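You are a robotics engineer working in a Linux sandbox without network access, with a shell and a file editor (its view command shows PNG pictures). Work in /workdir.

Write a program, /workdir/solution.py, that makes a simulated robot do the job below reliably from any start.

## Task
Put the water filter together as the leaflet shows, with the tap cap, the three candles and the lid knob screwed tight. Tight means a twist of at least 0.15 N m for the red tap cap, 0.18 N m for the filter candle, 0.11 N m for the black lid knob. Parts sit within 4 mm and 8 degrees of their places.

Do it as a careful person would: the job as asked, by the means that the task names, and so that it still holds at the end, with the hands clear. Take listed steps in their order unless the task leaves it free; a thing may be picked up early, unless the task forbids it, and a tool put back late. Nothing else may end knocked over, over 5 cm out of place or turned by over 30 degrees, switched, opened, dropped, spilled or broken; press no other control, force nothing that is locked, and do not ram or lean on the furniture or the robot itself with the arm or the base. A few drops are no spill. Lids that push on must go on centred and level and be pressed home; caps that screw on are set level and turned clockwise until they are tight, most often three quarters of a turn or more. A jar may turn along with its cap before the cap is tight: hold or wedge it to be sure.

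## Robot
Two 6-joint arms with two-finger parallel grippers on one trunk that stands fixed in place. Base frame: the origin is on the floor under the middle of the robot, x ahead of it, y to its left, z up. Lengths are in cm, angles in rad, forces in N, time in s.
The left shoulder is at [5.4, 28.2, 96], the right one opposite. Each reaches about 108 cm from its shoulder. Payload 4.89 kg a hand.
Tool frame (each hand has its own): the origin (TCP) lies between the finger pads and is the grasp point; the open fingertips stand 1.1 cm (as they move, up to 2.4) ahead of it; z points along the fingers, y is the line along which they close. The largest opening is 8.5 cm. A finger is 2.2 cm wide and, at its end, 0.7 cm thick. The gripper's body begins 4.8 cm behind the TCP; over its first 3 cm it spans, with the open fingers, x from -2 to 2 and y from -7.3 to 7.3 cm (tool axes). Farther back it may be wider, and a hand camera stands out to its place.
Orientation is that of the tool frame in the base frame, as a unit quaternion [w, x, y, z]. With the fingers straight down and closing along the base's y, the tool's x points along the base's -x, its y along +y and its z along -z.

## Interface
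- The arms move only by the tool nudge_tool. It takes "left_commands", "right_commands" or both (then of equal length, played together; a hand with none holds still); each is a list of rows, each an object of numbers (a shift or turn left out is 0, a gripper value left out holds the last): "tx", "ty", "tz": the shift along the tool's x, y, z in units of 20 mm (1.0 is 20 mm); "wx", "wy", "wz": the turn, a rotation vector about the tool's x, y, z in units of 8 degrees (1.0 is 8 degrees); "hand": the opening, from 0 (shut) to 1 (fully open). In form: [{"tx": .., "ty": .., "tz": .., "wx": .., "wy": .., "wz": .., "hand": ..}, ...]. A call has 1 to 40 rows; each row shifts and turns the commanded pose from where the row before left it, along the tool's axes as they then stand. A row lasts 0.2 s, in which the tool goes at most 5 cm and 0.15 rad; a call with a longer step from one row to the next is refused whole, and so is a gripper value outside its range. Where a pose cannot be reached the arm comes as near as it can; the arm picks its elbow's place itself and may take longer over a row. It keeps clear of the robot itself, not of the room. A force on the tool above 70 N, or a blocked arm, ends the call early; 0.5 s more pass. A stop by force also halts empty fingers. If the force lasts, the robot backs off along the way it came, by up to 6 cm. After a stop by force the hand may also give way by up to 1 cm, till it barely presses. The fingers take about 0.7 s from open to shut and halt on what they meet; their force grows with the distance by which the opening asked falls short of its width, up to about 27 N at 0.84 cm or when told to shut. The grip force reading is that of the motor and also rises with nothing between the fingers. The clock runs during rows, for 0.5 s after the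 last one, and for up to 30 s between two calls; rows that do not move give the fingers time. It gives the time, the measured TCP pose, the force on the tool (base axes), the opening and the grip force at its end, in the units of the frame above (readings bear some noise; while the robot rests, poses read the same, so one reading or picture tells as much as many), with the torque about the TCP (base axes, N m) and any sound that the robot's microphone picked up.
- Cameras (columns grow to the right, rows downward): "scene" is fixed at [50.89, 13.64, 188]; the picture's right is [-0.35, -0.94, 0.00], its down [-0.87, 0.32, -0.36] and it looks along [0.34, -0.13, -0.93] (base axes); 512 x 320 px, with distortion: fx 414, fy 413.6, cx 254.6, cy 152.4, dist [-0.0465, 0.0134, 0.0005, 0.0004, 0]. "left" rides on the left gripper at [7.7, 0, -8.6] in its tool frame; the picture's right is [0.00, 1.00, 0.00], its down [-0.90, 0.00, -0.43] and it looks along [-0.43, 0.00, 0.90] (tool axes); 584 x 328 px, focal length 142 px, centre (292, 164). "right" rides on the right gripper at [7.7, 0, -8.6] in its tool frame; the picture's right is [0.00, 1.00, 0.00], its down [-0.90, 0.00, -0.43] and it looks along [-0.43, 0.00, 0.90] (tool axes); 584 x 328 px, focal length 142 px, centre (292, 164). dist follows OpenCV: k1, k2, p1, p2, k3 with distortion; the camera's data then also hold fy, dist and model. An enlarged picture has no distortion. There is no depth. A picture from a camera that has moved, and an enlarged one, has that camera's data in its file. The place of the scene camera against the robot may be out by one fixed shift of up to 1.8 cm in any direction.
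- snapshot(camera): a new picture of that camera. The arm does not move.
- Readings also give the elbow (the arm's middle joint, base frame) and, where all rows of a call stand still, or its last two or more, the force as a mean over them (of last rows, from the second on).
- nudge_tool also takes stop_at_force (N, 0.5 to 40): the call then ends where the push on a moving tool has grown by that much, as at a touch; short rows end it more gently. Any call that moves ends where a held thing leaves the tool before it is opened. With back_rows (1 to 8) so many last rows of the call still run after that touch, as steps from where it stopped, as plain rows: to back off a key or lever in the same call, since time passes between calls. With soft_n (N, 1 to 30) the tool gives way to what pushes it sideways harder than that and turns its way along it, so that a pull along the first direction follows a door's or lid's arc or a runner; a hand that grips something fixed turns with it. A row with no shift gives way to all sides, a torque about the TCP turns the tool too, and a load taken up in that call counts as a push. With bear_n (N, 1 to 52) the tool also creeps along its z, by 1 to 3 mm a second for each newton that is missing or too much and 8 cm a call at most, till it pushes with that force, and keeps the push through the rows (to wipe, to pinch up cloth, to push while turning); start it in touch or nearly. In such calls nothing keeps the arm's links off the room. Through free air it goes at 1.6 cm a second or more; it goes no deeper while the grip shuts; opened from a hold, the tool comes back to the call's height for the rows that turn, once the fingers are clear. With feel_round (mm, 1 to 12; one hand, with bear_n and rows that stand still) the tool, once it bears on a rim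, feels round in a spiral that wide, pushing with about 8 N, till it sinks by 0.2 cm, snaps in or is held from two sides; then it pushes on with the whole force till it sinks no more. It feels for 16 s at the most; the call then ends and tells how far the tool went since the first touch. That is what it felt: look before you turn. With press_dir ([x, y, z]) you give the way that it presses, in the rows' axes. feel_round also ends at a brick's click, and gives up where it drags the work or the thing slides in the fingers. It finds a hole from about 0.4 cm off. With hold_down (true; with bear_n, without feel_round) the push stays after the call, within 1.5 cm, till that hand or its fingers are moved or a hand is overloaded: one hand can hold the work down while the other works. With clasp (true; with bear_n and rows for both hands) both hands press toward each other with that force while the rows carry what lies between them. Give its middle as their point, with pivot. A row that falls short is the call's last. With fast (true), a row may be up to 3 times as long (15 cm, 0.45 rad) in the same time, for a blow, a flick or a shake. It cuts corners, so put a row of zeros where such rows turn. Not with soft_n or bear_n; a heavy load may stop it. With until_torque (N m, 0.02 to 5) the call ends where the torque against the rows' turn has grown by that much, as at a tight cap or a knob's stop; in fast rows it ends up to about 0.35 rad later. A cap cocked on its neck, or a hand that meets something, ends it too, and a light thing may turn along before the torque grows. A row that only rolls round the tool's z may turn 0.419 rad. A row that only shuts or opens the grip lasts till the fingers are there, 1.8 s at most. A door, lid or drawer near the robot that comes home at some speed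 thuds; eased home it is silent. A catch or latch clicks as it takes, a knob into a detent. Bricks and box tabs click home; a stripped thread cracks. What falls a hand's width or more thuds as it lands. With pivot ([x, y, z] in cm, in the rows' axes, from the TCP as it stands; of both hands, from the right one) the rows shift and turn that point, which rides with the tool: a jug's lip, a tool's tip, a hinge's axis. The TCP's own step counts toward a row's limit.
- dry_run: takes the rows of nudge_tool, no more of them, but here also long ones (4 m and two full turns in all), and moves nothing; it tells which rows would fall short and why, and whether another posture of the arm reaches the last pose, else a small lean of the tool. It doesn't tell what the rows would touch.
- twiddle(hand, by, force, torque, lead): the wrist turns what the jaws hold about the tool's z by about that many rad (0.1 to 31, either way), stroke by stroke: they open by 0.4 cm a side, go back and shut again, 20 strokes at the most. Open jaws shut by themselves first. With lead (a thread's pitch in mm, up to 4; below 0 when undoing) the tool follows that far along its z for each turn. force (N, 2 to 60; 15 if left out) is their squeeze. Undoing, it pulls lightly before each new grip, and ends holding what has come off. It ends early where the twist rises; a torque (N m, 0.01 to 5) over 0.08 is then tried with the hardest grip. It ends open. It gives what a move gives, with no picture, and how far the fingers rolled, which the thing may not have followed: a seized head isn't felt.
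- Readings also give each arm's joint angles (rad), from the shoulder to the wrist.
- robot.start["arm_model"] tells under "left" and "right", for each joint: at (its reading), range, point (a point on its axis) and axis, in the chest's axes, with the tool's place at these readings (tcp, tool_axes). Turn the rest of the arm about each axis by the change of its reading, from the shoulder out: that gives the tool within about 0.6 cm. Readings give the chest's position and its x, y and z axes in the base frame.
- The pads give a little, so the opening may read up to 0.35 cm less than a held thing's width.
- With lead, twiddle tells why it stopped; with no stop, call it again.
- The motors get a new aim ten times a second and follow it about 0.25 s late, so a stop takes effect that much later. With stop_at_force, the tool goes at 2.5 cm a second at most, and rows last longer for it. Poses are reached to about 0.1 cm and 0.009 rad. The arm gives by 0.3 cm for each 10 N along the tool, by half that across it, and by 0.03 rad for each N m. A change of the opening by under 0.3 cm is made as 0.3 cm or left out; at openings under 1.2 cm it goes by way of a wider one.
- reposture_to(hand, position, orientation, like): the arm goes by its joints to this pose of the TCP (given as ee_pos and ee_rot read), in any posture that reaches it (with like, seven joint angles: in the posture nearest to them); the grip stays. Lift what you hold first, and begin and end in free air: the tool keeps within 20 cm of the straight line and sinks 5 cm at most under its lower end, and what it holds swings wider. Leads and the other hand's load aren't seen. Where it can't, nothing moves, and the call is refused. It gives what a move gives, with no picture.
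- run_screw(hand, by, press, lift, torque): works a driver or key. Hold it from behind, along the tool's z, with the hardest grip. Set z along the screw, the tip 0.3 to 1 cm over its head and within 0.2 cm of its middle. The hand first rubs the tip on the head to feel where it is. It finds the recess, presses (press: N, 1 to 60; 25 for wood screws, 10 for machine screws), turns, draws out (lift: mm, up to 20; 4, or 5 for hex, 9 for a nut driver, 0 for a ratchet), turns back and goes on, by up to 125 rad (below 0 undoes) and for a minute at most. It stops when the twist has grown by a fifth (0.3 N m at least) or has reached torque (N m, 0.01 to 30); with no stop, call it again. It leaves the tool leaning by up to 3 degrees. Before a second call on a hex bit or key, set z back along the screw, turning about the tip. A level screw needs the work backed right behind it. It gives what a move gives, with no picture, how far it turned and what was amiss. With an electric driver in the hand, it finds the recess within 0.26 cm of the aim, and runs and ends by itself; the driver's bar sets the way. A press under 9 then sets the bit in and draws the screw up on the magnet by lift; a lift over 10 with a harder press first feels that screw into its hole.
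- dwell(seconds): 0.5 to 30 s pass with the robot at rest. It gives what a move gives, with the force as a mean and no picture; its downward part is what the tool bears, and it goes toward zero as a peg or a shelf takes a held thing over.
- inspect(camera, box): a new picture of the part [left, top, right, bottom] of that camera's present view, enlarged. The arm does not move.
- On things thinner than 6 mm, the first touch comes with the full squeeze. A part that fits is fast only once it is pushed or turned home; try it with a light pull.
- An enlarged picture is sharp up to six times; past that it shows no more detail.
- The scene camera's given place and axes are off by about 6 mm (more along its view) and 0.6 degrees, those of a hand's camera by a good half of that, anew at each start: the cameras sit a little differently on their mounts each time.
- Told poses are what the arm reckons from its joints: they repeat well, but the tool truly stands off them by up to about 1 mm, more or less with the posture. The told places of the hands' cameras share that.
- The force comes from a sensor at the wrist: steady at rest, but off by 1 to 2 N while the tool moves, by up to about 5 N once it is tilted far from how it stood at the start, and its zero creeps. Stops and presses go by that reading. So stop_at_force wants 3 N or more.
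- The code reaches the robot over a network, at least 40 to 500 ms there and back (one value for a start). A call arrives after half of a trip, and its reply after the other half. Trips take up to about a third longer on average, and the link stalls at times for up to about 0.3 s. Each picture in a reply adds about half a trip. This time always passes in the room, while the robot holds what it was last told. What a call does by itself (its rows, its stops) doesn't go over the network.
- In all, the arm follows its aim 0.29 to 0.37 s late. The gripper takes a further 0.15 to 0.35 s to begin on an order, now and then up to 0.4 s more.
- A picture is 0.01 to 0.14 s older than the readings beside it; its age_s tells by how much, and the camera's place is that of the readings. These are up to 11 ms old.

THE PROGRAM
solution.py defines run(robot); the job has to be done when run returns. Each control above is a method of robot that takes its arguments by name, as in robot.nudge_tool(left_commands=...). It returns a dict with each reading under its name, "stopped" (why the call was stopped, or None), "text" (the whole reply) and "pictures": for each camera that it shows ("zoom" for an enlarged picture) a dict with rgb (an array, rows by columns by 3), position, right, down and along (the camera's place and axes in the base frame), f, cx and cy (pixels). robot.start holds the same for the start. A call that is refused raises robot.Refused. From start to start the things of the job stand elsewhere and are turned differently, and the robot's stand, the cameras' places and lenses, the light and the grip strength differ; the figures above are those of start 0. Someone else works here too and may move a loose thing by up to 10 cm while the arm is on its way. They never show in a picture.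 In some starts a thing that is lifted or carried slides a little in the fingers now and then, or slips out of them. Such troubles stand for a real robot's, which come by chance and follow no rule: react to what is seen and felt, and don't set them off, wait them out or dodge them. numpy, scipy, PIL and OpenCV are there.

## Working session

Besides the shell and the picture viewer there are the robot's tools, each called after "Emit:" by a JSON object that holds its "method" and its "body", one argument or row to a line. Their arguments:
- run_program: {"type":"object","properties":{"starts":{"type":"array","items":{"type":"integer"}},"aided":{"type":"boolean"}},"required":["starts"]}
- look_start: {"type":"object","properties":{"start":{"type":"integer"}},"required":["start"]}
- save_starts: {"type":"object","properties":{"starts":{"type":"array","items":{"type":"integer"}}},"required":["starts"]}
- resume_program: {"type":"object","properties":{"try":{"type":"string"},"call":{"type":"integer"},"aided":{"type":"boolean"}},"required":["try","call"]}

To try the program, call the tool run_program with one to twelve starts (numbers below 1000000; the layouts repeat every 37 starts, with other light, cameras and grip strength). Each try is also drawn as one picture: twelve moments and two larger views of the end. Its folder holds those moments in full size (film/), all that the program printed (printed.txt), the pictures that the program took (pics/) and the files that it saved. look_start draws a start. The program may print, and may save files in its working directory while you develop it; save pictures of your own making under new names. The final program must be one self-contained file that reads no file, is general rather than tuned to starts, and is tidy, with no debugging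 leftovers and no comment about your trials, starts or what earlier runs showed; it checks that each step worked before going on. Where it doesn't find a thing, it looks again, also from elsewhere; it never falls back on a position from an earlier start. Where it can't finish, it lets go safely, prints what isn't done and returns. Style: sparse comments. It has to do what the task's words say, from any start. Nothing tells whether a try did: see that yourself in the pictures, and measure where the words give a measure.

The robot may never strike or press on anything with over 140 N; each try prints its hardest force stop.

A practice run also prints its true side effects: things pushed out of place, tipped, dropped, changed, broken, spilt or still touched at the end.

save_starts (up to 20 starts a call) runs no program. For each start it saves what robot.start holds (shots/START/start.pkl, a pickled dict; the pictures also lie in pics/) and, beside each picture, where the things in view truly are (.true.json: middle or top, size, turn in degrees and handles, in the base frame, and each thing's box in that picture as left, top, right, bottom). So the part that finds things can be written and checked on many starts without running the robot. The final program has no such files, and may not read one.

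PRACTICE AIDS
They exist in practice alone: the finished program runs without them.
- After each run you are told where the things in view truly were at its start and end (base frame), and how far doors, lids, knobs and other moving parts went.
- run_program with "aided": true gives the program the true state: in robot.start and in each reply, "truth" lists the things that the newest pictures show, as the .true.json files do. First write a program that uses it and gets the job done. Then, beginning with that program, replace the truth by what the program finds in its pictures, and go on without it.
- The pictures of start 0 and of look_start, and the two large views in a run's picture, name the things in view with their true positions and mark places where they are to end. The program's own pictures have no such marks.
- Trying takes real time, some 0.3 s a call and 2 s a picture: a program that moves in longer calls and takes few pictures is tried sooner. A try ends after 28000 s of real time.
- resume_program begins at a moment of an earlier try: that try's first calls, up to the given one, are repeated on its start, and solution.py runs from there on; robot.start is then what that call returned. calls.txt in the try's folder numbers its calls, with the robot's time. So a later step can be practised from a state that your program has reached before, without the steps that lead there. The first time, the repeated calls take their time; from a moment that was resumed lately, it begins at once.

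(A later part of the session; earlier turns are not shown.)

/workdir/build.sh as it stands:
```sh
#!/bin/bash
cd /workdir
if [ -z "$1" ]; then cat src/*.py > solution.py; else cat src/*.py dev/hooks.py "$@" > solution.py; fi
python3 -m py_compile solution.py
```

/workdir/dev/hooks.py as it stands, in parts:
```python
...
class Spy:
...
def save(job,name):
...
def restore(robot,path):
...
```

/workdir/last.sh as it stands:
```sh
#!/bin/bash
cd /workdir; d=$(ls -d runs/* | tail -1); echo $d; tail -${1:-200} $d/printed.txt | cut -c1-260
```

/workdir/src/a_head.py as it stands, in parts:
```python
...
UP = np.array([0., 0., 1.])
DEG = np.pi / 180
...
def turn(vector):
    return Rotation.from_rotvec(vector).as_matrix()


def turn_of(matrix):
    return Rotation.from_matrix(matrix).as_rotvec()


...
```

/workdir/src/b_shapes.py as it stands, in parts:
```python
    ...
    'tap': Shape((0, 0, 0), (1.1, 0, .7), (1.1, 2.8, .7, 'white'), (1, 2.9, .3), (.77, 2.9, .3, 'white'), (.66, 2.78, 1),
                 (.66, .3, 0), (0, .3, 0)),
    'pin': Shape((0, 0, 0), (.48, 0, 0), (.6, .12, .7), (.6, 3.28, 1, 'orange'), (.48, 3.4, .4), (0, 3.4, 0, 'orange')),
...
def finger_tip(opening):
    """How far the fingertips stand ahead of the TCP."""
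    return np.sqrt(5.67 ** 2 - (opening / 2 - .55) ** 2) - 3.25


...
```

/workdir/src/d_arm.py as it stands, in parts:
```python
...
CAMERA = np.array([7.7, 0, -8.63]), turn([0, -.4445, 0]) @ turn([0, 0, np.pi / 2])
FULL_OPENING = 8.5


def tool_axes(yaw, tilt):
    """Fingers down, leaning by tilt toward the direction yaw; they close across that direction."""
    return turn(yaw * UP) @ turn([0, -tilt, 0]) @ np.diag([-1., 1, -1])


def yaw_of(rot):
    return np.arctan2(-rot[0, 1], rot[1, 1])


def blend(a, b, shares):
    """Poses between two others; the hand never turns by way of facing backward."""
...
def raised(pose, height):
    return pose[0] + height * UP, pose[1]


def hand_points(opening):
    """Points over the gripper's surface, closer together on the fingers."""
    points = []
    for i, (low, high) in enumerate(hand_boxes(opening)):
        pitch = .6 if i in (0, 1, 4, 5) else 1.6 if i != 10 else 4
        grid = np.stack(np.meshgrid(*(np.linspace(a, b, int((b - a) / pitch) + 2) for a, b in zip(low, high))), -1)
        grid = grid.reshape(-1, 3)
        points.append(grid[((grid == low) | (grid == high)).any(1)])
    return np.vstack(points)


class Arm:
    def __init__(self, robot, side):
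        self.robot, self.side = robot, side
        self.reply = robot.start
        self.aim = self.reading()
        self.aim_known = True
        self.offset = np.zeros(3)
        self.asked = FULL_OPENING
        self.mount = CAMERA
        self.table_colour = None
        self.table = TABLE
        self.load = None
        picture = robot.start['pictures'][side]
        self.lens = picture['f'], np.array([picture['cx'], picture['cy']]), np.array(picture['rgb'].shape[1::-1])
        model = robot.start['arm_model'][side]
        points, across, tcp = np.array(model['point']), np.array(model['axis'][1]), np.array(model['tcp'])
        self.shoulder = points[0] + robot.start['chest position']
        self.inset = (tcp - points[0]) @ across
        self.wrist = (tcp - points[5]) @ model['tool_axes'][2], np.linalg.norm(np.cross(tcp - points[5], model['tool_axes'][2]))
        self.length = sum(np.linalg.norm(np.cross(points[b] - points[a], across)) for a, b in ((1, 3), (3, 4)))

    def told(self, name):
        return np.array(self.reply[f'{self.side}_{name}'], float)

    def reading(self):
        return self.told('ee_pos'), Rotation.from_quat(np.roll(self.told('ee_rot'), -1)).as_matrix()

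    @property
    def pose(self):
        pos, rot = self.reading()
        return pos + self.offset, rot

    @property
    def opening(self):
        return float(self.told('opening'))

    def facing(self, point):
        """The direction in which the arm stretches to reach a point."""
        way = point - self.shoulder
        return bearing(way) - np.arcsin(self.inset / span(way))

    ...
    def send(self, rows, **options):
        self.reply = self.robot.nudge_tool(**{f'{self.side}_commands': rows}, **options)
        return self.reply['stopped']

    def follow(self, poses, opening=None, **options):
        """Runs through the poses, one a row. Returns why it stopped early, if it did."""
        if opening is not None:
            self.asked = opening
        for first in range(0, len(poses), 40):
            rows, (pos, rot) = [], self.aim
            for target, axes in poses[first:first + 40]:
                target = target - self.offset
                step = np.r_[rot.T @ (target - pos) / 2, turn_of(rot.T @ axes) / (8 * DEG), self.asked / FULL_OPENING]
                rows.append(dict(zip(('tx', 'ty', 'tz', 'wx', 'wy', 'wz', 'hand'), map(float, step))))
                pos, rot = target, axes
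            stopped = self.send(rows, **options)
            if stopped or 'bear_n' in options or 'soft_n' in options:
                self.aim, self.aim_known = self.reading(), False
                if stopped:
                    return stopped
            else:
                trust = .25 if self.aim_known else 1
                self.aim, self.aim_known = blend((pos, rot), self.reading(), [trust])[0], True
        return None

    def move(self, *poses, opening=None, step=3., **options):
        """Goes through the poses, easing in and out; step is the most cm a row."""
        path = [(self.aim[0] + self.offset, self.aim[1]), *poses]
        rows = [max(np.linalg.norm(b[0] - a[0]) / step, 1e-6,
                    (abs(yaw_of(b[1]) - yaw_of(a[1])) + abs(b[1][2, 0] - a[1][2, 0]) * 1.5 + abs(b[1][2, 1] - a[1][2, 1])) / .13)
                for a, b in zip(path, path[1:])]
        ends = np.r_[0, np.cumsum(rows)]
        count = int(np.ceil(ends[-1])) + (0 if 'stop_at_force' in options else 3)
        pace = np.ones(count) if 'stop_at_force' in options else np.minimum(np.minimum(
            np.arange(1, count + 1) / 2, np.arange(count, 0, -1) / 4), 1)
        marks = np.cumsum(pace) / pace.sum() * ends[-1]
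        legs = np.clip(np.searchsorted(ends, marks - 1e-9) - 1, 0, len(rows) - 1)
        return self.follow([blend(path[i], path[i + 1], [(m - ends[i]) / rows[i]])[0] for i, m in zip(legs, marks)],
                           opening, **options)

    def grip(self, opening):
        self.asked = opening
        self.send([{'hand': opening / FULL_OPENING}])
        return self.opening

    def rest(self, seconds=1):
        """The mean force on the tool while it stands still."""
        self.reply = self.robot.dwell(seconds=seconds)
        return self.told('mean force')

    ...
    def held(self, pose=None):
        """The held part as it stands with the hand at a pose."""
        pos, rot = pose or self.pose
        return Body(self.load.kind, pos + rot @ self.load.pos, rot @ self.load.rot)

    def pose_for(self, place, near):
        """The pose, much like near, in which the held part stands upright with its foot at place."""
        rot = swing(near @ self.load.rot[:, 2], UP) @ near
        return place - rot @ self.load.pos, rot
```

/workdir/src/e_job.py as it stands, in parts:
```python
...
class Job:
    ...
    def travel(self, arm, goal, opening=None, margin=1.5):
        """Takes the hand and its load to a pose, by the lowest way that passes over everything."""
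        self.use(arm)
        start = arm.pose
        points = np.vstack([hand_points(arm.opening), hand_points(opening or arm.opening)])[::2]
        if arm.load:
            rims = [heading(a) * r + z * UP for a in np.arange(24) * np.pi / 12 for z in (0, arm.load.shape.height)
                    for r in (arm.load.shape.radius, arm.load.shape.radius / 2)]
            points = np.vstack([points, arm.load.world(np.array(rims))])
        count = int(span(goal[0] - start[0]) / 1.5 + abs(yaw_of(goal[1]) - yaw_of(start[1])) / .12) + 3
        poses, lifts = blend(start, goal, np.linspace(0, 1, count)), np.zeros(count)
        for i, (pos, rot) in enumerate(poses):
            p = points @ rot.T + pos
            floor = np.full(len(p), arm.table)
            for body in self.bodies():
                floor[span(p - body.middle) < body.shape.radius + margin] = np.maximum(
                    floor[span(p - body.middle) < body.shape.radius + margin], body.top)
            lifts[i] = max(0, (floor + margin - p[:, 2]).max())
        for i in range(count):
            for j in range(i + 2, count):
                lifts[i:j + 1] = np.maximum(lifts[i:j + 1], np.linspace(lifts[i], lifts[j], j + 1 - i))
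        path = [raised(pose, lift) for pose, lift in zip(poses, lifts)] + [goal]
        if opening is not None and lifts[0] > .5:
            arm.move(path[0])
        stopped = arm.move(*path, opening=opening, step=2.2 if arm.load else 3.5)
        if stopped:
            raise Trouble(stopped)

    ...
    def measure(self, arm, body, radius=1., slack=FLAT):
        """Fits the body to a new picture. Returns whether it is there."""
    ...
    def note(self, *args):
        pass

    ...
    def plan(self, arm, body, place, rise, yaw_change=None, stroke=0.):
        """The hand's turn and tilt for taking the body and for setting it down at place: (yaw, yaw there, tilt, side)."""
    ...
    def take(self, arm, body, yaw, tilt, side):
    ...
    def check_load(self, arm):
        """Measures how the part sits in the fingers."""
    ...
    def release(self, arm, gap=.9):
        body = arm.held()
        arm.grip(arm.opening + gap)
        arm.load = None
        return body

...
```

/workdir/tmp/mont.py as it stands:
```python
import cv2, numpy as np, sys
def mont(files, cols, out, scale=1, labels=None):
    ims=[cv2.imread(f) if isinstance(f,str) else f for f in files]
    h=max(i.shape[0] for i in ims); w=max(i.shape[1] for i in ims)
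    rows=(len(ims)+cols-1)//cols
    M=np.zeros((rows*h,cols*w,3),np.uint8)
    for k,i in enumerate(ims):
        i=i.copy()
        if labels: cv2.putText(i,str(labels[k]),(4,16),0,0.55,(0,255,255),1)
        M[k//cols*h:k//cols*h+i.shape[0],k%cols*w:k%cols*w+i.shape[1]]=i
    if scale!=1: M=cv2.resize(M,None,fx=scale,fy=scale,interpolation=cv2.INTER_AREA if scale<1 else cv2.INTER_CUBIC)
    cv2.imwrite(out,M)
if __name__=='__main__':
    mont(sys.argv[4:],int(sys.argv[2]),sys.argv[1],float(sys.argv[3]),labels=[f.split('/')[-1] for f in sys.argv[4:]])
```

```bash
cd /workdir && head -22 runs/011_start0/printed.txt; python3 tmp/mont.py tmp/m.png 3 1 runs/011_start0/v*.jpg
```

```text
63 plan cap (2.23 0.13 0.70 0.35 0)
65 measure cap [ 66.97 -21.12  74.  ] lean 0.0 0.76 1.00 [-0.   -0.45 -0.  ]
68 measure cap [ 67.01 -21.11  74.  ] lean 0.0 0.64 1.00 [0.04 0.01 0.  ]
69 grasp error [-0.02 -0.    0.01] [-0.37 -0.76 -0.2 ]
71 width 3.00 26.7 [-0.34 -0.7   0.01]
73 lifted [ 0.53 -0.83 -0.36] 3.00
74 load cap [ 66.97 -21.11  75.5 ] lean 0.3 0.67 0.63 [ 0.04  0.02 -0.06] [ 0.1   0.23 -0.04]
76 load cap [76.02 -1.75 84.51] lean 0.2 0.61 0.61 [-0.02  0.01  0.03] [ 0.    0.15 -0.  ]
77 measure tap [76.02 -1.8  78.1 ] lean 0.0 0.44 1.00 [-0.01  0.   -0.  ]
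78 over [76.04 -1.75  8.44] F [ 0.6 -0.3 -0.4] T [0.04 0.04 0.05] op 3.0
79 stopped in row 11 (right hand): the force on the tool changed by as much as was asked; the commanded pose now lies on the row's line, as far along as the tool got [76.06 -1.75  6.22] F [ 0.8 -0.2  0.4] T [0.06 0.03 0.03] op 3.0
== state captouch call 79 t 169.7
80 0 11 None [76.08 -1.8   6.21] F [ 1.2 -0.4  3.6] T [0.06 0.13 0.03] op 3.0
81 0 -20 None [76.11 -1.83  6.19] F [ 2.  -2.4  3.8] T [-0.23  0.21 -0.01] op 3.0
82 0 -49 None [76.1  -1.88  6.16] F [-0.7 -6.1  3.9] T [-0.06  0.23 -0.03] op 3.0
85 regrip [76.13 -1.69  5.97] F [0.3 0.8 0.7] T [0.02 0.09 0.02] op 3.08
86 1 11 None [76.19 -1.77  5.94] F [ 1.6 -1.6  3.5] T [0.13 0.11 0.07] op 3.08
87 1 -20 None [76.17 -1.85  5.95] F [ 0.1 -3.4  4.1] T [0.01 0.12 0.  ] op 3.08
88 1 -50 None [76.17 -1.94  5.94] F [-2.8 -5.9  5.9] T [ 0.05  0.11 -0.01] op 3.08
91 regrip [76.08 -1.66  5.63] F [-1.2  2.3 -0.2] T [-0.02  0.03  0.02] op 2.96
92 2 10 None [76.15 -1.75  5.63] F [-0.9 -0.6  4. ] T [0.02 0.13 0.04] op 2.96
93 2 -20 None [76.16 -1.81  5.6 ] F [-1.8 -3.2  4.4] T [-0.06  0.21  0.01] op 2.96
```

View /workdir/tmp/m.png

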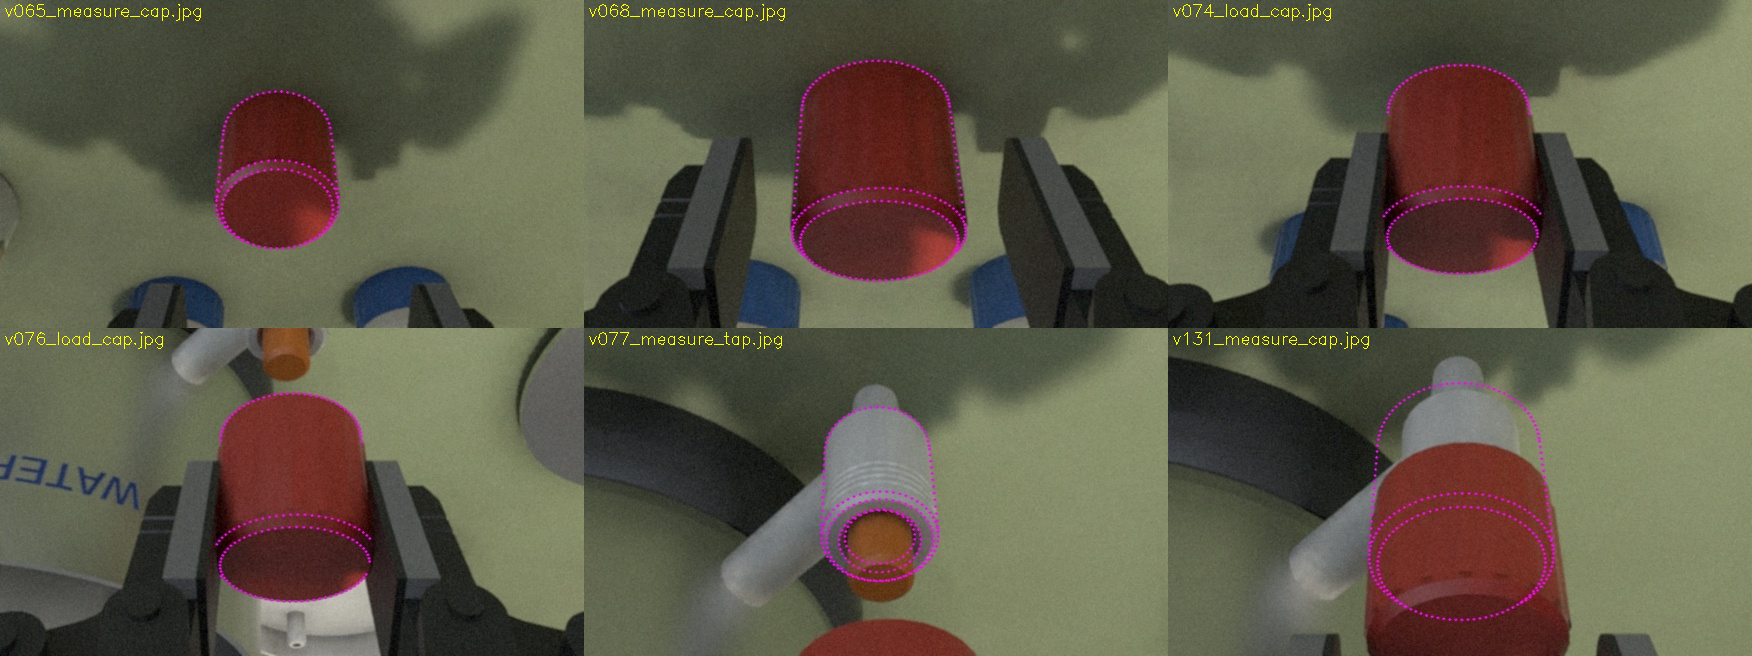

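```bash
cd /workdir && cat > dev/x2.py <<'E'
def about(pose, point, angle):
    r=turn(angle*UP); return point+r@(pose[0]-point), r@pose[1]
def run(robot):
    robot=Spy(robot); job=restore(robot,'/workdir/runs/011_start0/state_captouch.pkl')
    arm=job.right
    p=arm.aim[0]+arm.offset,arm.aim[1]; c=arm.held(p).pos; z=0; bend=np.zeros(3); pitch=.18
    def pose(a,down): 
        q=about(p,c,-a*DEG); return q[0]+bend*a/90-UP*(z+down+pitch*a/360),q[1]
    done=False
    for k in range(20):
        log=[]
        for j in range(6 if k>6 else 1):
            n=3 if k>6 else 18
            s=arm.follow([pose(a,.15) for a in (j*n+np.arange(1,n+1))*5])
            T=arm.told('ft_torque'); F=arm.told('contact_force'); Tz=T[2]+np.cross(arm.pose[0]-c,F)[2]/100
            log.append('%.2f'%Tz)
            if Tz>.9 or s: done=True; break
        F=arm.rest(.5); b=arm.held().pos
        arm.grip(4.0); F0=arm.rest(.5)
        print(robot.n,k,' '.join(log),'F',F-F0,'b',b-[0,0,arm.table],'T0',arm.told('ft_torque')[2],s)
        if done: break
        bend[:2]+=(F-F0)[:2]*.012
        z+=pitch/4+(F-F0)[2]*-.02+.1
        arm.move(*[pose(a-90,0) if 0 else (about(p,c,-a*DEG)[0]-UP*z,about(p,c,-a*DEG)[1]) for a in (60,30,0)]); F0=arm.rest(.5); w=arm.grip(0); print('      regrip',w,arm.rest(.5)-F0,z)
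        if k>=3: z+=0
    b=job.release(arm); job.travel(arm,raised(arm.pose,4))
E
sed -i 's/z+=pitch\/4+(F-F0)\[2\]\*-.02+.1/z+=pitch\/4/' dev/x2.py
./build.sh dev/x2.py; grep -n "^79\|^17 " runs/011_start0/calls.txt
```

```text
17:17 43.6 s inspect
79:79 169.7 s nudge_tool
```

Emit:
{"method": "resume_program", "body": {
  "try": "011_start0",
  "call": 79
}}

```text
start 0: the program ran to its end; ended at 606 s after 228 calls; force stops 0; side effects: none; picture: runs/012_start0/film.png
truly, at the start (base frame, cm): steel lower tank middle [85.5, -2.3, 80.2], turned -93.0 degrees; orange valve pin middle [68.8, -12.5, 75.7], turned -77.0 degrees; mineral cartridge middle [70.5, -31.2, 77.4], turned -113.0 degrees; candle plate middle [93.1, 17.5, 75.6], turned -85.0 degrees; black washer middle [105.7, 37.7, 75.5], turned -69.0 degrees; black washer middle [99.6, 35.4, 75.5], turned -69.0 degrees; black washer middle [93.5, 33.1, 75.5], turned -69.0 degrees; yellow sealing ring middle [73.3, 41.2, 74.4], turned -98.0 degrees; clear upper tank middle [75.5, -43.8, 79.0], turned -91.0 degrees; blue sieve middle [95.6, -20.2, 74.9], turned -90.0 degrees; steel lid middle [70.0, 17.1, 76.1], turned -87.0 degrees; red tap cap middle [66.9, -21.1, 75.5], turned -102.0 degrees; filter candle middle [73.8, -15.4, 77.6], turned -83.0 degrees; filter candle middle [82.9, -22.4, 77.6], turned -122.0 degrees; filter candle middle [75.5, -23.9, 77.6], turned -96.0 degrees; black lid knob middle [80.1, -32.7, 75.2], turned -90.0 degrees
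truly, at the end (base frame, cm): steel lower tank middle [85.5, -2.7, 80.2], turned -95.0 degrees; mineral cartridge middle [70.5, -31.2, 77.4], turned -113.0 degrees; candle plate middle [93.1, 17.5, 75.6], turned -85.0 degrees; black washer middle [105.7, 37.7, 75.5], turned -69.0 degrees; black washer middle [99.6, 35.4, 75.5], turned -69.0 degrees; black washer middle [93.5, 33.1, 75.5], turned -69.0 degrees; yellow sealing ring middle [73.3, 41.2, 74.4], turned -98.0 degrees; clear upper tank middle [75.5, -43.8, 79.0], turned -91.0 degrees; blue sieve middle [95.6, -20.2, 74.9], turned -90.0 degrees; steel lid middle [70.0, 17.1, 76.1], turned -87.0 degrees; red tap cap middle [76.1, -1.8, 81.0], turned -116.0 degrees; filter candle middle [73.8, -15.4, 77.6], turned -83.0 degrees; filter candle middle [82.9, -22.4, 77.6], turned -122.0 degrees; filter candle middle [75.5, -23.9, 77.6], turned -96.0 degrees; black lid knob middle [80.1, -32.7, 75.2], turned -90.0 degrees
.38] b [76.08 -1.85  6.06] T0 -0.03 None
      regrip 3.08 [-1.17  1.68  0.58] 0.135
108 3 0.02 F [0.79 0.61 2.47] b [76.04 -1.86  6.  ] T0 -0.03 None
      regrip 3.0 [-2.21  2.16  0.44] 0.18
116 4 -0.03 F [ 0.32 -0.81  3.15] b [76.06 -1.89  5.99] T0 -0.02 None
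      regrip 3.08 [-1.71  2.67  1.15] 0.22499999999999998
124 5 0.02 F [-0.48 -0.84  3.18] b [76.06 -1.92  5.96] T0 -0.01 None
      regrip 3.0 [-1.71  2.01  0.46] 0.26999999999999996
132 6 -0.00 F [-0.32  0.73  1.65] b [76.06 -1.92  5.87] T0 -0.02 None
      regrip 3.08 [-1.45  2.09  0.38] 0.31499999999999995
145 7 0.03 0.06 0.05 0.03 0.05 -0.00 F [-3.2  -0.74  8.64] b [76.06 -1.91  5.93] T0 -0.02 None
      regrip 3.0 [ 0.3  -0.7   0.08] 0.35999999999999993
158 8 0.02 0.03 0.07 0.05 0.00 0.01 F [ 3.24 -0.44 -2.59] b [76.04 -1.86  5.47] T0 -0.04 None
      regrip 3.08 [0.16 0.   0.19] 0.4049999999999999
171 9 0.02 0.05 0.06 0.01 0.07 -0.02 F [-0.26  2.04  7.06] b [76.01 -1.86  5.81] T0 -0.04 None
      regrip 2.96 [-1.31  1.86  0.64] 0.4499999999999999
184 10 0.04 0.04 -0.02 -0.00 0.02 0.03 F [-0.05  0.41  0.33] b [75.99 -1.87  5.48] T0 -0.02 None
      regrip 3.08 [-2.27  2.63  0.  ] 0.4949999999999999
197 11 0.04 0.04 0.03 0.02 0.03 -0.03 F [-1.55 -2.98  5.68] b [76.05 -1.96  5.62] T0 -0.06 None
      regrip 3.0 [-0.1   0.48  0.2 ] 0.5399999999999999
210 12 0.03 0.04 0.05 0.06 0.00 0.05 F [ 1.15 -3.67  3.27] b [76.03 -1.96  5.48] T0 0.02 None
      regrip 3.08 [0.42 0.11 0.56] 0.585
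223 13 0.08 0.04 0.00 0.01 0.07 0.00 F [-0.51 -0.07  2.43] b [76.04 -1.92  5.45] T0 -0.04 None
      regrip 3.0 [-1.7   2.08 -0.1 ] 0.63
236 14 0.00 -0.01 0.03 0.00 0.04 -0.02 F [1.46 0.09 3.8 ] b [76.02 -1.94  5.45] T0 -0.05 None
      regrip 3.08 [-1.44  2.8   1.19] 0.675
249 15 -0.00 0.03 0.04 0.00 0.01 0.05 F [ 0.45 -2.83  3.63] b [76.01 -1.95  5.35] T0 -0.02 None
      regrip 3.0 [-0.48  0.26  0.07] 0.7200000000000001
262 16 0.21 0.39 0.40 0.23 0.47 0.36 F [ 5.04 -0.38  3.31] b [76.11 -2.01  5.31] T0 -0.06 None
      regrip 3.04 [-1.24  2.53  1.52] 0.7650000000000001
275 17 0.38 0.32 0.51 0.38 0.32 0.52 F [ 3.   -0.32  3.56] b [76.2  -2.06  5.3 ] T0 -0.02 None
      regrip 3.04 [-4.05  2.25  1.57] 0.8100000000000002
288 18 0.52 0.40 0.32 0.44 0.17 0.49 F [-0.3   3.11  2.91] b [76.27 -2.02  5.28] T0 -0.04 None
      regrip 3.04 [-1.6   1.8   1.03] 0.8550000000000002
301 19 0.52 0.44 0.25 0.47 0.21 0.55 F [0.18 3.72 0.22] b [76.24 -1.99  5.17] T0 -0.01 None
      regrip 3.08 [ 1.02 -0.85  0.63] 0.9000000000000002
```

```bash
cd /workdir && ./last.sh
```

```text
runs/012_start0
84 0 0.02 F [-2.5  -4.3   3.34] b [76.09 -1.86  6.18] T0 -0.01 None
      regrip 3.08 [ 1.86 -1.39 -0.16] 0.045
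92 1 0.04 F [ 1.54 -2.98  2.34] b [76.14 -1.88  6.04] T0 0.01 None
      regrip 3.0 [-0.48  0.72  0.38] 0.09
100 2 -0.02 F [-0.43  0.62  3.38] b [76.08 -1.85  6.06] T0 -0.03 None
      regrip 3.08 [-1.17  1.68  0.58] 0.135
108 3 0.02 F [0.79 0.61 2.47] b [76.04 -1.86  6.  ] T0 -0.03 None
      regrip 3.0 [-2.21  2.16  0.44] 0.18
116 4 -0.03 F [ 0.32 -0.81  3.15] b [76.06 -1.89  5.99] T0 -0.02 None
      regrip 3.08 [-1.71  2.67  1.15] 0.22499999999999998
124 5 0.02 F [-0.48 -0.84  3.18] b [76.06 -1.92  5.96] T0 -0.01 None
      regrip 3.0 [-1.71  2.01  0.46] 0.26999999999999996
132 6 -0.00 F [-0.32  0.73  1.65] b [76.06 -1.92  5.87] T0 -0.02 None
      regrip 3.08 [-1.45  2.09  0.38] 0.31499999999999995
145 7 0.03 0.06 0.05 0.03 0.05 -0.00 F [-3.2  -0.74  8.64] b [76.06 -1.91  5.93] T0 -0.02 None
      regrip 3.0 [ 0.3  -0.7   0.08] 0.35999999999999993
158 8 0.02 0.03 0.07 0.05 0.00 0.01 F [ 3.24 -0.44 -2.59] b [76.04 -1.86  5.47] T0 -0.04 None
      regrip 3.08 [0.16 0.   0.19] 0.4049999999999999
171 9 0.02 0.05 0.06 0.01 0.07 -0.02 F [-0.26  2.04  7.06] b [76.01 -1.86  5.81] T0 -0.04 None
      regrip 2.96 [-1.31  1.86  0.64] 0.4499999999999999
184 10 0.04 0.04 -0.02 -0.00 0.02 0.03 F [-0.05  0.41  0.33] b [75.99 -1.87  5.48] T0 -0.02 None
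      regrip 3.08 [-2.27  2.63  0.  ] 0.4949999999999999
197 11 0.04 0.04 0.03 0.02 0.03 -0.03 F [-1.55 -2.98  5.68] b [76.05 -1.96  5.62] T0 -0.06 None
      regrip 3.0 [-0.1   0.48  0.2 ] 0.5399999999999999
210 12 0.03 0.04 0.05 0.06 0.00 0.05 F [ 1.15 -3.67  3.27] b [76.03 -1.96  5.48] T0 0.02 None
      regrip 3.08 [0.42 0.11 0.56] 0.585
223 13 0.08 0.04 0.00 0.01 0.07 0.00 F [-0.51 -0.07  2.43] b [76.04 -1.92  5.45] T0 -0.04 None
      regrip 3.0 [-1.7   2.08 -0.1 ] 0.63
236 14 0.00 -0.01 0.03 0.00 0.04 -0.02 F [1.46 0.09 3.8 ] b [76.02 -1.94  5.45] T0 -0.05 None
      regrip 3.08 [-1.44  2.8   1.19] 0.675
249 15 -0.00 0.03 0.04 0.00 0.01 0.05 F [ 0.45 -2.83  3.63] b [76.01 -1.95  5.35] T0 -0.02 None
      regrip 3.0 [-0.48  0.26  0.07] 0.7200000000000001
262 16 0.21 0.39 0.40 0.23 0.47 0.36 F [ 5.04 -0.38  3.31] b [76.11 -2.01  5.31] T0 -0.06 None
      regrip 3.04 [-1.24  2.53  1.52] 0.7650000000000001
275 17 0.38 0.32 0.51 0.38 0.32 0.52 F [ 3.   -0.32  3.56] b [76.2  -2.06  5.3 ] T0 -0.02 None
      regrip 3.04 [-4.05  2.25  1.57] 0.8100000000000002
288 18 0.52 0.40 0.32 0.44 0.17 0.49 F [-0.3   3.11  2.91] b [76.27 -2.02  5.28] T0 -0.04 None
      regrip 3.04 [-1.6   1.8   1.03] 0.8550000000000002
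301 19 0.52 0.44 0.25 0.47 0.21 0.55 F [0.18 3.72 0.22] b [76.24 -1.99  5.17] T0 -0.01 None
      regrip 3.08 [ 1.02 -0.85  0.63] 0.9000000000000002
```

```bash
cd /workdir && python3 - <<'E'
p='src/d_arm.py'; s=open(p).read()
old=s[s.index("    def follow(self"):s.index("    def move(self")]
new='''    def follow(self, poses, opening=None, free=False, **options):
        """Runs through the poses, one a row, and keeps track of the commanded pose. Returns why it stopped, if it did."""
        if opening is not None:
            self.asked = opening
        for first in range(0, len(poses), 40):
            path = [self.aim] + [(pos - self.offset, rot) for pos, rot in poses[first:first + 40]]
            steps = [np.r_[a[1].T @ (b[0] - a[0]) / 2, turn_of(a[1].T @ b[1]) / (8 * DEG), self.asked / FULL_OPENING]
                     for a, b in zip(path, path[1:])]
            stopped = self.send([dict(zip(ROW, map(float, step))) for step in steps], **options)
            here = self.reading()
            if stopped and 'as much as was asked' in stopped:
                passed = [pose for a, b in zip(path, path[1:]) for pose in blend(a, b, np.linspace(0, 1, 11))]
                self.aim = min(passed, key=lambda pose: pose_gap(pose, here))
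            elif stopped:
                self.aim = here
            else:
                self.aim = blend(path[-1], here, [(.25 if pose_gap(path[-1], here) < .3 else .8) * free])[0]
            if stopped:
                return stopped
        return None

'''
s=s.replace(old,new)
s=s.replace("FULL_OPENING = 8.5\n","FULL_OPENING = 8.5\nROW = 'tx', 'ty', 'tz', 'wx', 'wy', 'wz', 'hand'\n")
s=s.replace("        self.aim_known = True\n","")
s=s.replace('''def hand_points(''','''def turned(pose, centre, angle):
    """The pose swung round an upright axis."""
    rot = turn(angle * UP)
    return centre + rot @ (pose[0] - centre), rot @ pose[1]


def pose_gap(a, b):
    return np.linalg.norm(a[0] - b[0]) + 10 * np.linalg.norm(turn_of(a[1].T @ b[1]))


def hand_points(''')
s=s.replace('''    @property
    def opening(self):''','''    @property
    def commanded(self):
        return self.aim[0] + self.offset, self.aim[1]

    @property
    def opening(self):''')
s=s.replace("path = [(self.aim[0] + self.offset, self.aim[1]), *poses]","path = [self.commanded, *poses]")
open(p,'w').write(s)

p='src/e_job.py'; s=open(p).read()
s=s.replace("stopped = arm.move(*path, opening=opening, step=2.2 if arm.load else 3.5)","stopped = arm.move(*path, opening=opening, step=2.2 if arm.load else 3.5, free=True)")
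s=s.replace("(.66, .3, 0), (0, .3, 0))","(.66, .5, 0), (0, .5, 0))")
s=s.rstrip()+'''

    # ---- placing

    def lower(self, arm, target, offset, near, entry, hover=2.):
        """Lowers the held part until it touches, its foot aimed at an offset from the target. Returns how far short it is."""
        self.travel(arm, arm.pose_for(target.pos + offset + (entry + hover) * UP, near))
        self.check_load(arm)
        self.measure(arm, target, .4)
        place = target.pos + offset
        arm.move(arm.pose_for(place + (entry + .4) * UP, near))
        self.note('over', arm.held().pos - place, arm.rest(.5))
        stopped = arm.move(arm.pose_for(place - .6 * UP, near), step=.3, stop_at_force=4)
        self.note('down', arm.held().pos - place, arm.rest(.5), bool(stopped))
        return arm.held().pos[2] - place[2]

    def screw(self, arm, stroke, torque, press):
        """Turns the held part clockwise, stroke by stroke, until the twist has grown to torque."""
        start, centre = arm.commanded, arm.held().pos
        width = arm.opening
        bend, sunk, pace = np.zeros(3), 0., 6 * DEG
        for count in range(40):
            def pose(angle, depth=0.):
                pos, rot = turned(start, centre, -angle)
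                return pos + bend * angle / stroke - (sunk + depth + PITCH * angle / (2 * np.pi)) * UP, rot
            depth = press * SOFTNESS
            angles = np.arange(0, stroke + 1e-6, pace)
            stopped = arm.follow([pose(a, depth) for a in angles], until_torque=torque)
            force, twist = arm.rest(.5), arm.told('ft_torque')
            angle = yaw_of(start[1]) - yaw_of(arm.pose[1])
            arm.grip(width + .9)
            force, twist = force - arm.rest(.5), twist - arm.told('ft_torque')
            twist = twist[2] + np.cross(arm.pose[0] - centre, force)[2] / 100
            self.note('stroke', count, angle / DEG, force, twist, sunk, bend, stopped)
            if stopped and pace < 3 * DEG:
                return
            if stopped:
                pace = 2 * DEG
            else:
                bend[:2] += force[:2] * SOFTNESS * .3
            sunk += PITCH * angle / (2 * np.pi)
            arm.move(*[pose(a) for a in np.linspace(angle, 0, 5)[1:]])
            arm.grip(0)


'''
s=s.replace("LOOSE = ","PITCH, SOFTNESS = .19, .03\nLOOSE = ")
open(p,'w').write(s)
E
cat > dev/x2.py <<'E'
def run(robot):
    robot=Spy(robot); job=restore(robot,'/workdir/runs/011_start0/state_captouch.pkl')
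    arm=job.right
    job.screw(arm,90*DEG,.25,4)
    b=arm.held(); arm.load=None; job.travel(arm,raised(arm.pose,4)); b.pos[2]=job.tap.pos[2]+1.4
    job.measure(arm,b,.1,(.3,.3,2,1e-4,1e-4,1e-4)); job.built.append(b)
    save(job,'cap')
    part=job.part('cartridge'); tank=job.tank
    yaw,yaw2,tilt,side=job.plan(arm,part,tank.pos+3.4*UP,11)
    job.take(arm,part,yaw,tilt,side)
    print(job.lower(arm,tank,3.4*UP,tool_axes(yaw2,tilt),1.1,hover=3))
    p=arm.commanded
    for d in (.3,.6): arm.move(raised(p,-d)); print(d,arm.rest(.5),arm.held().pos)
    arm.move(p)
    b=job.release(arm); job.travel(arm,raised(arm.pose,7))
    job.measure(arm,b,.1,(.3,.3,2,1e-4,1e-4,1e-4)); job.built.append(b)
    save(job,'cartridge')
E
./build.sh dev/x2.py
```

```text
(no output)
```

Emit:
{"method": "resume_program", "body": {
  "try": "011_start0",
  "call": 79
}}

```text
start 0: the program ran to its end; ended at 479 s after 136 calls; force stops 0; side effects: none; picture: runs/013_start0/film.png
truly, at the start (base frame, cm): steel lower tank middle [85.5, -2.3, 80.2], turned -93.0 degrees; orange valve pin middle [68.8, -12.5, 75.7], turned -77.0 degrees; mineral cartridge middle [70.5, -31.2, 77.4], turned -113.0 degrees; candle plate middle [93.1, 17.5, 75.6], turned -85.0 degrees; black washer middle [105.7, 37.7, 75.5], turned -69.0 degrees; black washer middle [99.6, 35.4, 75.5], turned -69.0 degrees; black washer middle [93.5, 33.1, 75.5], turned -69.0 degrees; yellow sealing ring middle [73.3, 41.2, 74.4], turned -98.0 degrees; clear upper tank middle [75.5, -43.8, 79.0], turned -91.0 degrees; blue sieve middle [95.6, -20.2, 74.9], turned -90.0 degrees; steel lid middle [70.0, 17.1, 76.1], turned -87.0 degrees; red tap cap middle [66.9, -21.1, 75.5], turned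 -102.0 degrees; filter candle middle [73.8, -15.4, 77.6], turned -83.0 degrees; filter candle middle [82.9, -22.4, 77.6], turned -122.0 degrees; filter candle middle [75.5, -23.9, 77.6], turned -96.0 degrees; black lid knob middle [80.1, -32.7, 75.2], turned -90.0 degrees
truly, at the end (base frame, cm): steel lower tank middle [85.2, -2.4, 80.2], turned -92.0 degrees; mineral cartridge middle [87.7, -2.4, 81.3], turned -74.0 degrees; candle plate middle [93.1, 17.5, 75.6], turned -85.0 degrees; black washer middle [105.7, 37.7, 75.5], turned -69.0 degrees; black washer middle [99.6, 35.4, 75.5], turned -69.0 degrees; black washer middle [93.5, 33.1, 75.5], turned -69.0 degrees; yellow sealing ring middle [73.3, 41.2, 74.4], turned -98.0 degrees; clear upper tank middle [75.5, -43.8, 79.0], turned -91.0 degrees; blue sieve middle [95.6, -20.2, 74.9], turned -90.0 degrees; steel lid middle [70.0, 17.1, 76.1], turned -87.0 degrees; red tap cap middle [75.8, -2.1, 81.0], turned -79.0 degrees; filter candle middle [73.8, -15.4, 77.6], turned -83.0 degrees; filter candle middle [82.9, -22.4, 77.6], turned -122.0 degrees; filter candle middle [75.5, -23.9, 77.6], turned -96.0 degrees; black lid knob middle [80.1, -32.7, 75.2], turned -90.0 degrees; drying rest middle [99.6, 35.4, 74.6], turned 21.0 degrees
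 0.    0.  ] None
114 stroke 5 89.77 [1.25 2.9  0.76] 0.01 0.24 [-0.08 -0.01  0.  ] None
120 stroke 6 89.75 [0.4  1.63 2.27] -0.02 0.28 [-0.07  0.02  0.  ] None
126 stroke 7 90.17 [ 2.23 -2.21  2.74] -0.02 0.33 [-0.07  0.03  0.  ] None
132 stroke 8 89.75 [1.93 0.74 2.3 ] -0.04 0.38 [-0.05  0.01  0.  ] None
138 stroke 9 90.03 [ 0.72 -1.78  2.87] 0.06 0.43 [-0.03  0.02  0.  ] None
144 stroke 10 90.14 [-0.94 -1.86  2.76] -0.02 0.47 [-0.02  0.    0.  ] None
150 stroke 11 90.09 [ 0.83 -0.02  2.83] 0.03 0.52 [-0.03 -0.01  0.  ] None
156 stroke 12 90.17 [-0.33  0.25  2.02] 0.04 0.57 [-0.02 -0.01  0.  ] None
162 stroke 13 90.12 [-0.01 -0.05  2.92] 0.08 0.62 [-0.03 -0.01  0.  ] None
168 stroke 14 89.79 [-1.63  4.09  1.91] -0.02 0.66 [-0.03 -0.01  0.  ] None
174 stroke 15 90.01 [-1.08 -1.59  2.87] 0.05 0.71 [-0.04  0.03  0.  ] None
   [177 nudge_tool] stopped in row 4 (right hand): the torque grew by the amount asked; the commanded pose is now the measured one
180 stroke 16 9.47 [ 0.05 -0.23  0.04] -0.04 0.76 [-0.05  0.01  0.  ] stopped in row 4 (right hand): the torque grew by the amount asked; the commanded pose is now the measured one
   [183 nudge_tool] stopped in row 4 (right hand): the torque grew by the amount asked; the commanded pose is now the measured one
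186 stroke 17 1.02 [0.03 0.21 0.16] -0.02 0.76 [-0.05  0.01  0.  ] stopped in row 4 (right hand): the torque grew by the amount asked; the commanded pose is now the measured one
188 measure cap [75.83 -2.07 79.46] lean 0.3 0.79 1.00 [-0.28 -0.2  -0.04]
== state cap call 188 t 428.4
188 plan cartridge (1.19 -0.38 0.30 0.09 0)
191 measure cartridge [ 70.5  -31.22  74.  ] lean 0.0 0.69 1.00 [ 0.04 -0.43  0.  ]
194 measure cartridge [ 70.54 -31.21  74.  ] lean 0.0 0.63 1.00 [0.04 0.01 0.  ]
195 grasp error [ 0.04 -0.08  0.03] [ 0.38  1.87 -0.35]
197 width 4.48 26.7 [-0.21  0.89 -0.6 ]
199 lifted [ 0.53  1.06 -2.37] 4.48
200 load cartridge [ 70.47 -31.14  75.5 ] lean 0.3 0.65 0.90 [ 0.06  0.02 -0.1 ] [ 0.18  0.2  -0.02]
202 load cartridge [88.01 -2.44 81.47] lean 0.2 0.46 0.86 [-0.    0.01  0.01] [-0.02  0.05  0.  ]
203 measure tank [87.73 -2.52 74.  ] lean 0.0 0.68 0.72 [-0.23 -0.04 -0.  ]
205 over [-0.01  0.07  1.53] [ 0.16  1.51 -1.92]
207 down [-0.01  0.04  0.74] [ 0.69  0.89 -4.71] True
0.7351756282386361
0.3 [0.24 0.71 1.59] [87.72 -2.48 78.14]
0.6 [-0.24  0.42  5.11] [87.76 -2.48 78.04]
215 measure cartridge [87.73 -2.48 78.02] lean 0.2 0.49 1.00 [-0.02 -0.   -0.01]
== state cartridge call 215 t 478.6
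```

```bash
cd /workdir && ./last.sh | head -24
```

```text
runs/013_start0
84 stroke 0 90.06 [-0.88 -2.    3.25] -0.02 0.00 [0. 0. 0.] None
90 stroke 1 89.79 [0.08 0.35 2.63] 0.02 0.05 [-0.01 -0.02  0.  ] None
96 stroke 2 89.73 [-3.78  0.79  1.8 ] -0.01 0.09 [-0.01 -0.01  0.  ] None
102 stroke 3 89.91 [-3.63  1.26  1.68] -0.02 0.14 [-0.04 -0.01  0.  ] None
108 stroke 4 89.95 [-0.97 -1.21  3.22] 0.02 0.19 [-0.07  0.    0.  ] None
114 stroke 5 89.77 [1.25 2.9  0.76] 0.01 0.24 [-0.08 -0.01  0.  ] None
120 stroke 6 89.75 [0.4  1.63 2.27] -0.02 0.28 [-0.07  0.02  0.  ] None
126 stroke 7 90.17 [ 2.23 -2.21  2.74] -0.02 0.33 [-0.07  0.03  0.  ] None
132 stroke 8 89.75 [1.93 0.74 2.3 ] -0.04 0.38 [-0.05  0.01  0.  ] None
138 stroke 9 90.03 [ 0.72 -1.78  2.87] 0.06 0.43 [-0.03  0.02  0.  ] None
144 stroke 10 90.14 [-0.94 -1.86  2.76] -0.02 0.47 [-0.02  0.    0.  ] None
150 stroke 11 90.09 [ 0.83 -0.02  2.83] 0.03 0.52 [-0.03 -0.01  0.  ] None
156 stroke 12 90.17 [-0.33  0.25  2.02] 0.04 0.57 [-0.02 -0.01  0.  ] None
162 stroke 13 90.12 [-0.01 -0.05  2.92] 0.08 0.62 [-0.03 -0.01  0.  ] None
168 stroke 14 89.79 [-1.63  4.09  1.91] -0.02 0.66 [-0.03 -0.01  0.  ] None
174 stroke 15 90.01 [-1.08 -1.59  2.87] 0.05 0.71 [-0.04  0.03  0.  ] None
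   [177 nudge_tool] stopped in row 4 (right hand): the torque grew by the amount asked; the commanded pose is now the measured one
180 stroke 16 9.47 [ 0.05 -0.23  0.04] -0.04 0.76 [-0.05  0.01  0.  ] stopped in row 4 (right hand): the torque grew by the amount asked; the commanded pose is now the measured one
   [183 nudge_tool] stopped in row 4 (right hand): the torque grew by the amount asked; the commanded pose is now the measured one
186 stroke 17 1.02 [0.03 0.21 0.16] -0.02 0.76 [-0.05  0.01  0.  ] stopped in row 4 (right hand): the torque grew by the amount asked; the commanded pose is now the measured one
188 measure cap [75.83 -2.07 79.46] lean 0.3 0.79 1.00 [-0.28 -0.2  -0.04]
== state cap call 188 t 428.4
188 plan cartridge (1.19 -0.38 0.30 0.09 0)
```

```bash
cd /workdir && cat > dev/x2.py <<'E'
def run(robot):
    robot=Spy(robot); job=restore(robot,'/workdir/runs/013_start0/state_cartridge.pkl')
    arm=job.right; b=job.built[-1]
    arm.grip(0); rot=arm.commanded[1]
    top=b.pos+b.shape.height*UP
    p=top-rot[:,2]*finger_tip(0),rot
    arm.move(raised(p,1)); print(arm.rest(.5))
    arm.move(raised(p,-1),step=.3,stop_at_force=4); print(arm.rest(.5),arm.pose[0]-p[0])
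    q=arm.commanded
    for d in np.arange(.2,1.7,.2): arm.move(raised(q,-d)); print('%.1f'%d,arm.rest(.5),arm.pose[0]-p[0])
    arm.move(raised(p,4),opening=None)
    job.measure(arm,b,.1,(.3,.3,2,1e-4,1e-4,1e-4))
    save(job,'cartridge')
E
./build.sh dev/x2.py; python3 tmp/mont.py tmp/m.png 3 1 runs/013_start0/v{188,194,200,202,203,215}*.jpg
```

```text
(no output)
```

Emit:
{"method": "resume_program", "body": {
  "try": "013_start0",
  "call": 215
}}

```text
start 0: the program ran to its end; ended at 518 s after 24 calls; force stops 0; side effects: none; picture: runs/014_start0/film.png
truly, at the start (base frame, cm): steel lower tank middle [85.5, -2.3, 80.2], turned -93.0 degrees; orange valve pin middle [68.8, -12.5, 75.7], turned -77.0 degrees; mineral cartridge middle [70.5, -31.2, 77.4], turned -113.0 degrees; candle plate middle [93.1, 17.5, 75.6], turned -85.0 degrees; black washer middle [105.7, 37.7, 75.5], turned -69.0 degrees; black washer middle [99.6, 35.4, 75.5], turned -69.0 degrees; black washer middle [93.5, 33.1, 75.5], turned -69.0 degrees; yellow sealing ring middle [73.3, 41.2, 74.4], turned -98.0 degrees; clear upper tank middle [75.5, -43.8, 79.0], turned -91.0 degrees; blue sieve middle [95.6, -20.2, 74.9], turned -90.0 degrees; steel lid middle [70.0, 17.1, 76.1], turned -87.0 degrees; red tap cap middle [66.9, -21.1, 75.5], turned -102.0 degrees; filter candle middle [73.8, -15.4, 77.6], turned -83.0 degrees; filter candle middle [82.9, -22.4, 77.6], turned -122.0 degrees; filter candle middle [75.5, -23.9, 77.6], turned -96.0 degrees; black lid knob middle [80.1, -32.7, 75.2], turned -90.0 degrees
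truly, at the end (base frame, cm): steel lower tank middle [85.2, -2.4, 80.2], turned -92.0 degrees; mineral cartridge middle [87.8, -2.4, 80.8], turned -74.0 degrees; candle plate middle [93.1, 17.5, 75.6], turned -85.0 degrees; black washer middle [105.7, 37.7, 75.5], turned -69.0 degrees; black washer middle [99.6, 35.4, 75.5], turned -69.0 degrees; black washer middle [93.5, 33.1, 75.5], turned -69.0 degrees; yellow sealing ring middle [73.3, 41.2, 74.4], turned -98.0 degrees; clear upper tank middle [75.5, -43.8, 79.0], turned -91.0 degrees; blue sieve middle [95.6, -20.2, 74.9], turned -90.0 degrees; steel lid middle [70.0, 17.1, 76.1], turned -87.0 degrees; red tap cap middle [75.8, -2.1, 81.0], turned -79.0 degrees; filter candle middle [73.8, -15.4, 77.6], turned -83.0 degrees; filter candle middle [82.9, -22.4, 77.6], turned -122.0 degrees; filter candle middle [75.5, -23.9, 77.6], turned -96.0 degrees; black lid knob middle [80.1, -32.7, 75.2], turned -90.0 degrees; drying rest middle [99.6, 35.4, 74.6], turned 21.0 degrees
[ 0.11  0.02 -0.5 ]
[-0.58  0.55  0.1 ] [ 0.02 -0.02  0.02]
0.2 [-0.62  0.46  3.52] [ 0.02 -0.03  0.02]
0.4 [-1.18  0.31  5.51] [-0.02 -0.04 -0.08]
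0.6 [-0.78 -0.46  6.85] [-0.01  0.01 -0.19]
0.8 [-1.27 -0.25  8.06] [-0.05 -0.   -0.25]
1.0 [-2.42 -0.19 10.81] [-0.   -0.04 -0.29]
1.2 [-2.72 -0.07  9.52] [-0.01  0.01 -0.44]
1.4 [-1.91 -0.12 11.61] [-0.   -0.   -0.51]
1.6 [-1.48 -0.82 14.62] [ 0.07 -0.03 -0.52]
239 measure cartridge [87.8  -2.46 77.42] lean 0.2 0.53 0.85 [ 0.05  0.02 -0.61]
== state cartridge call 239 t 517.7
```

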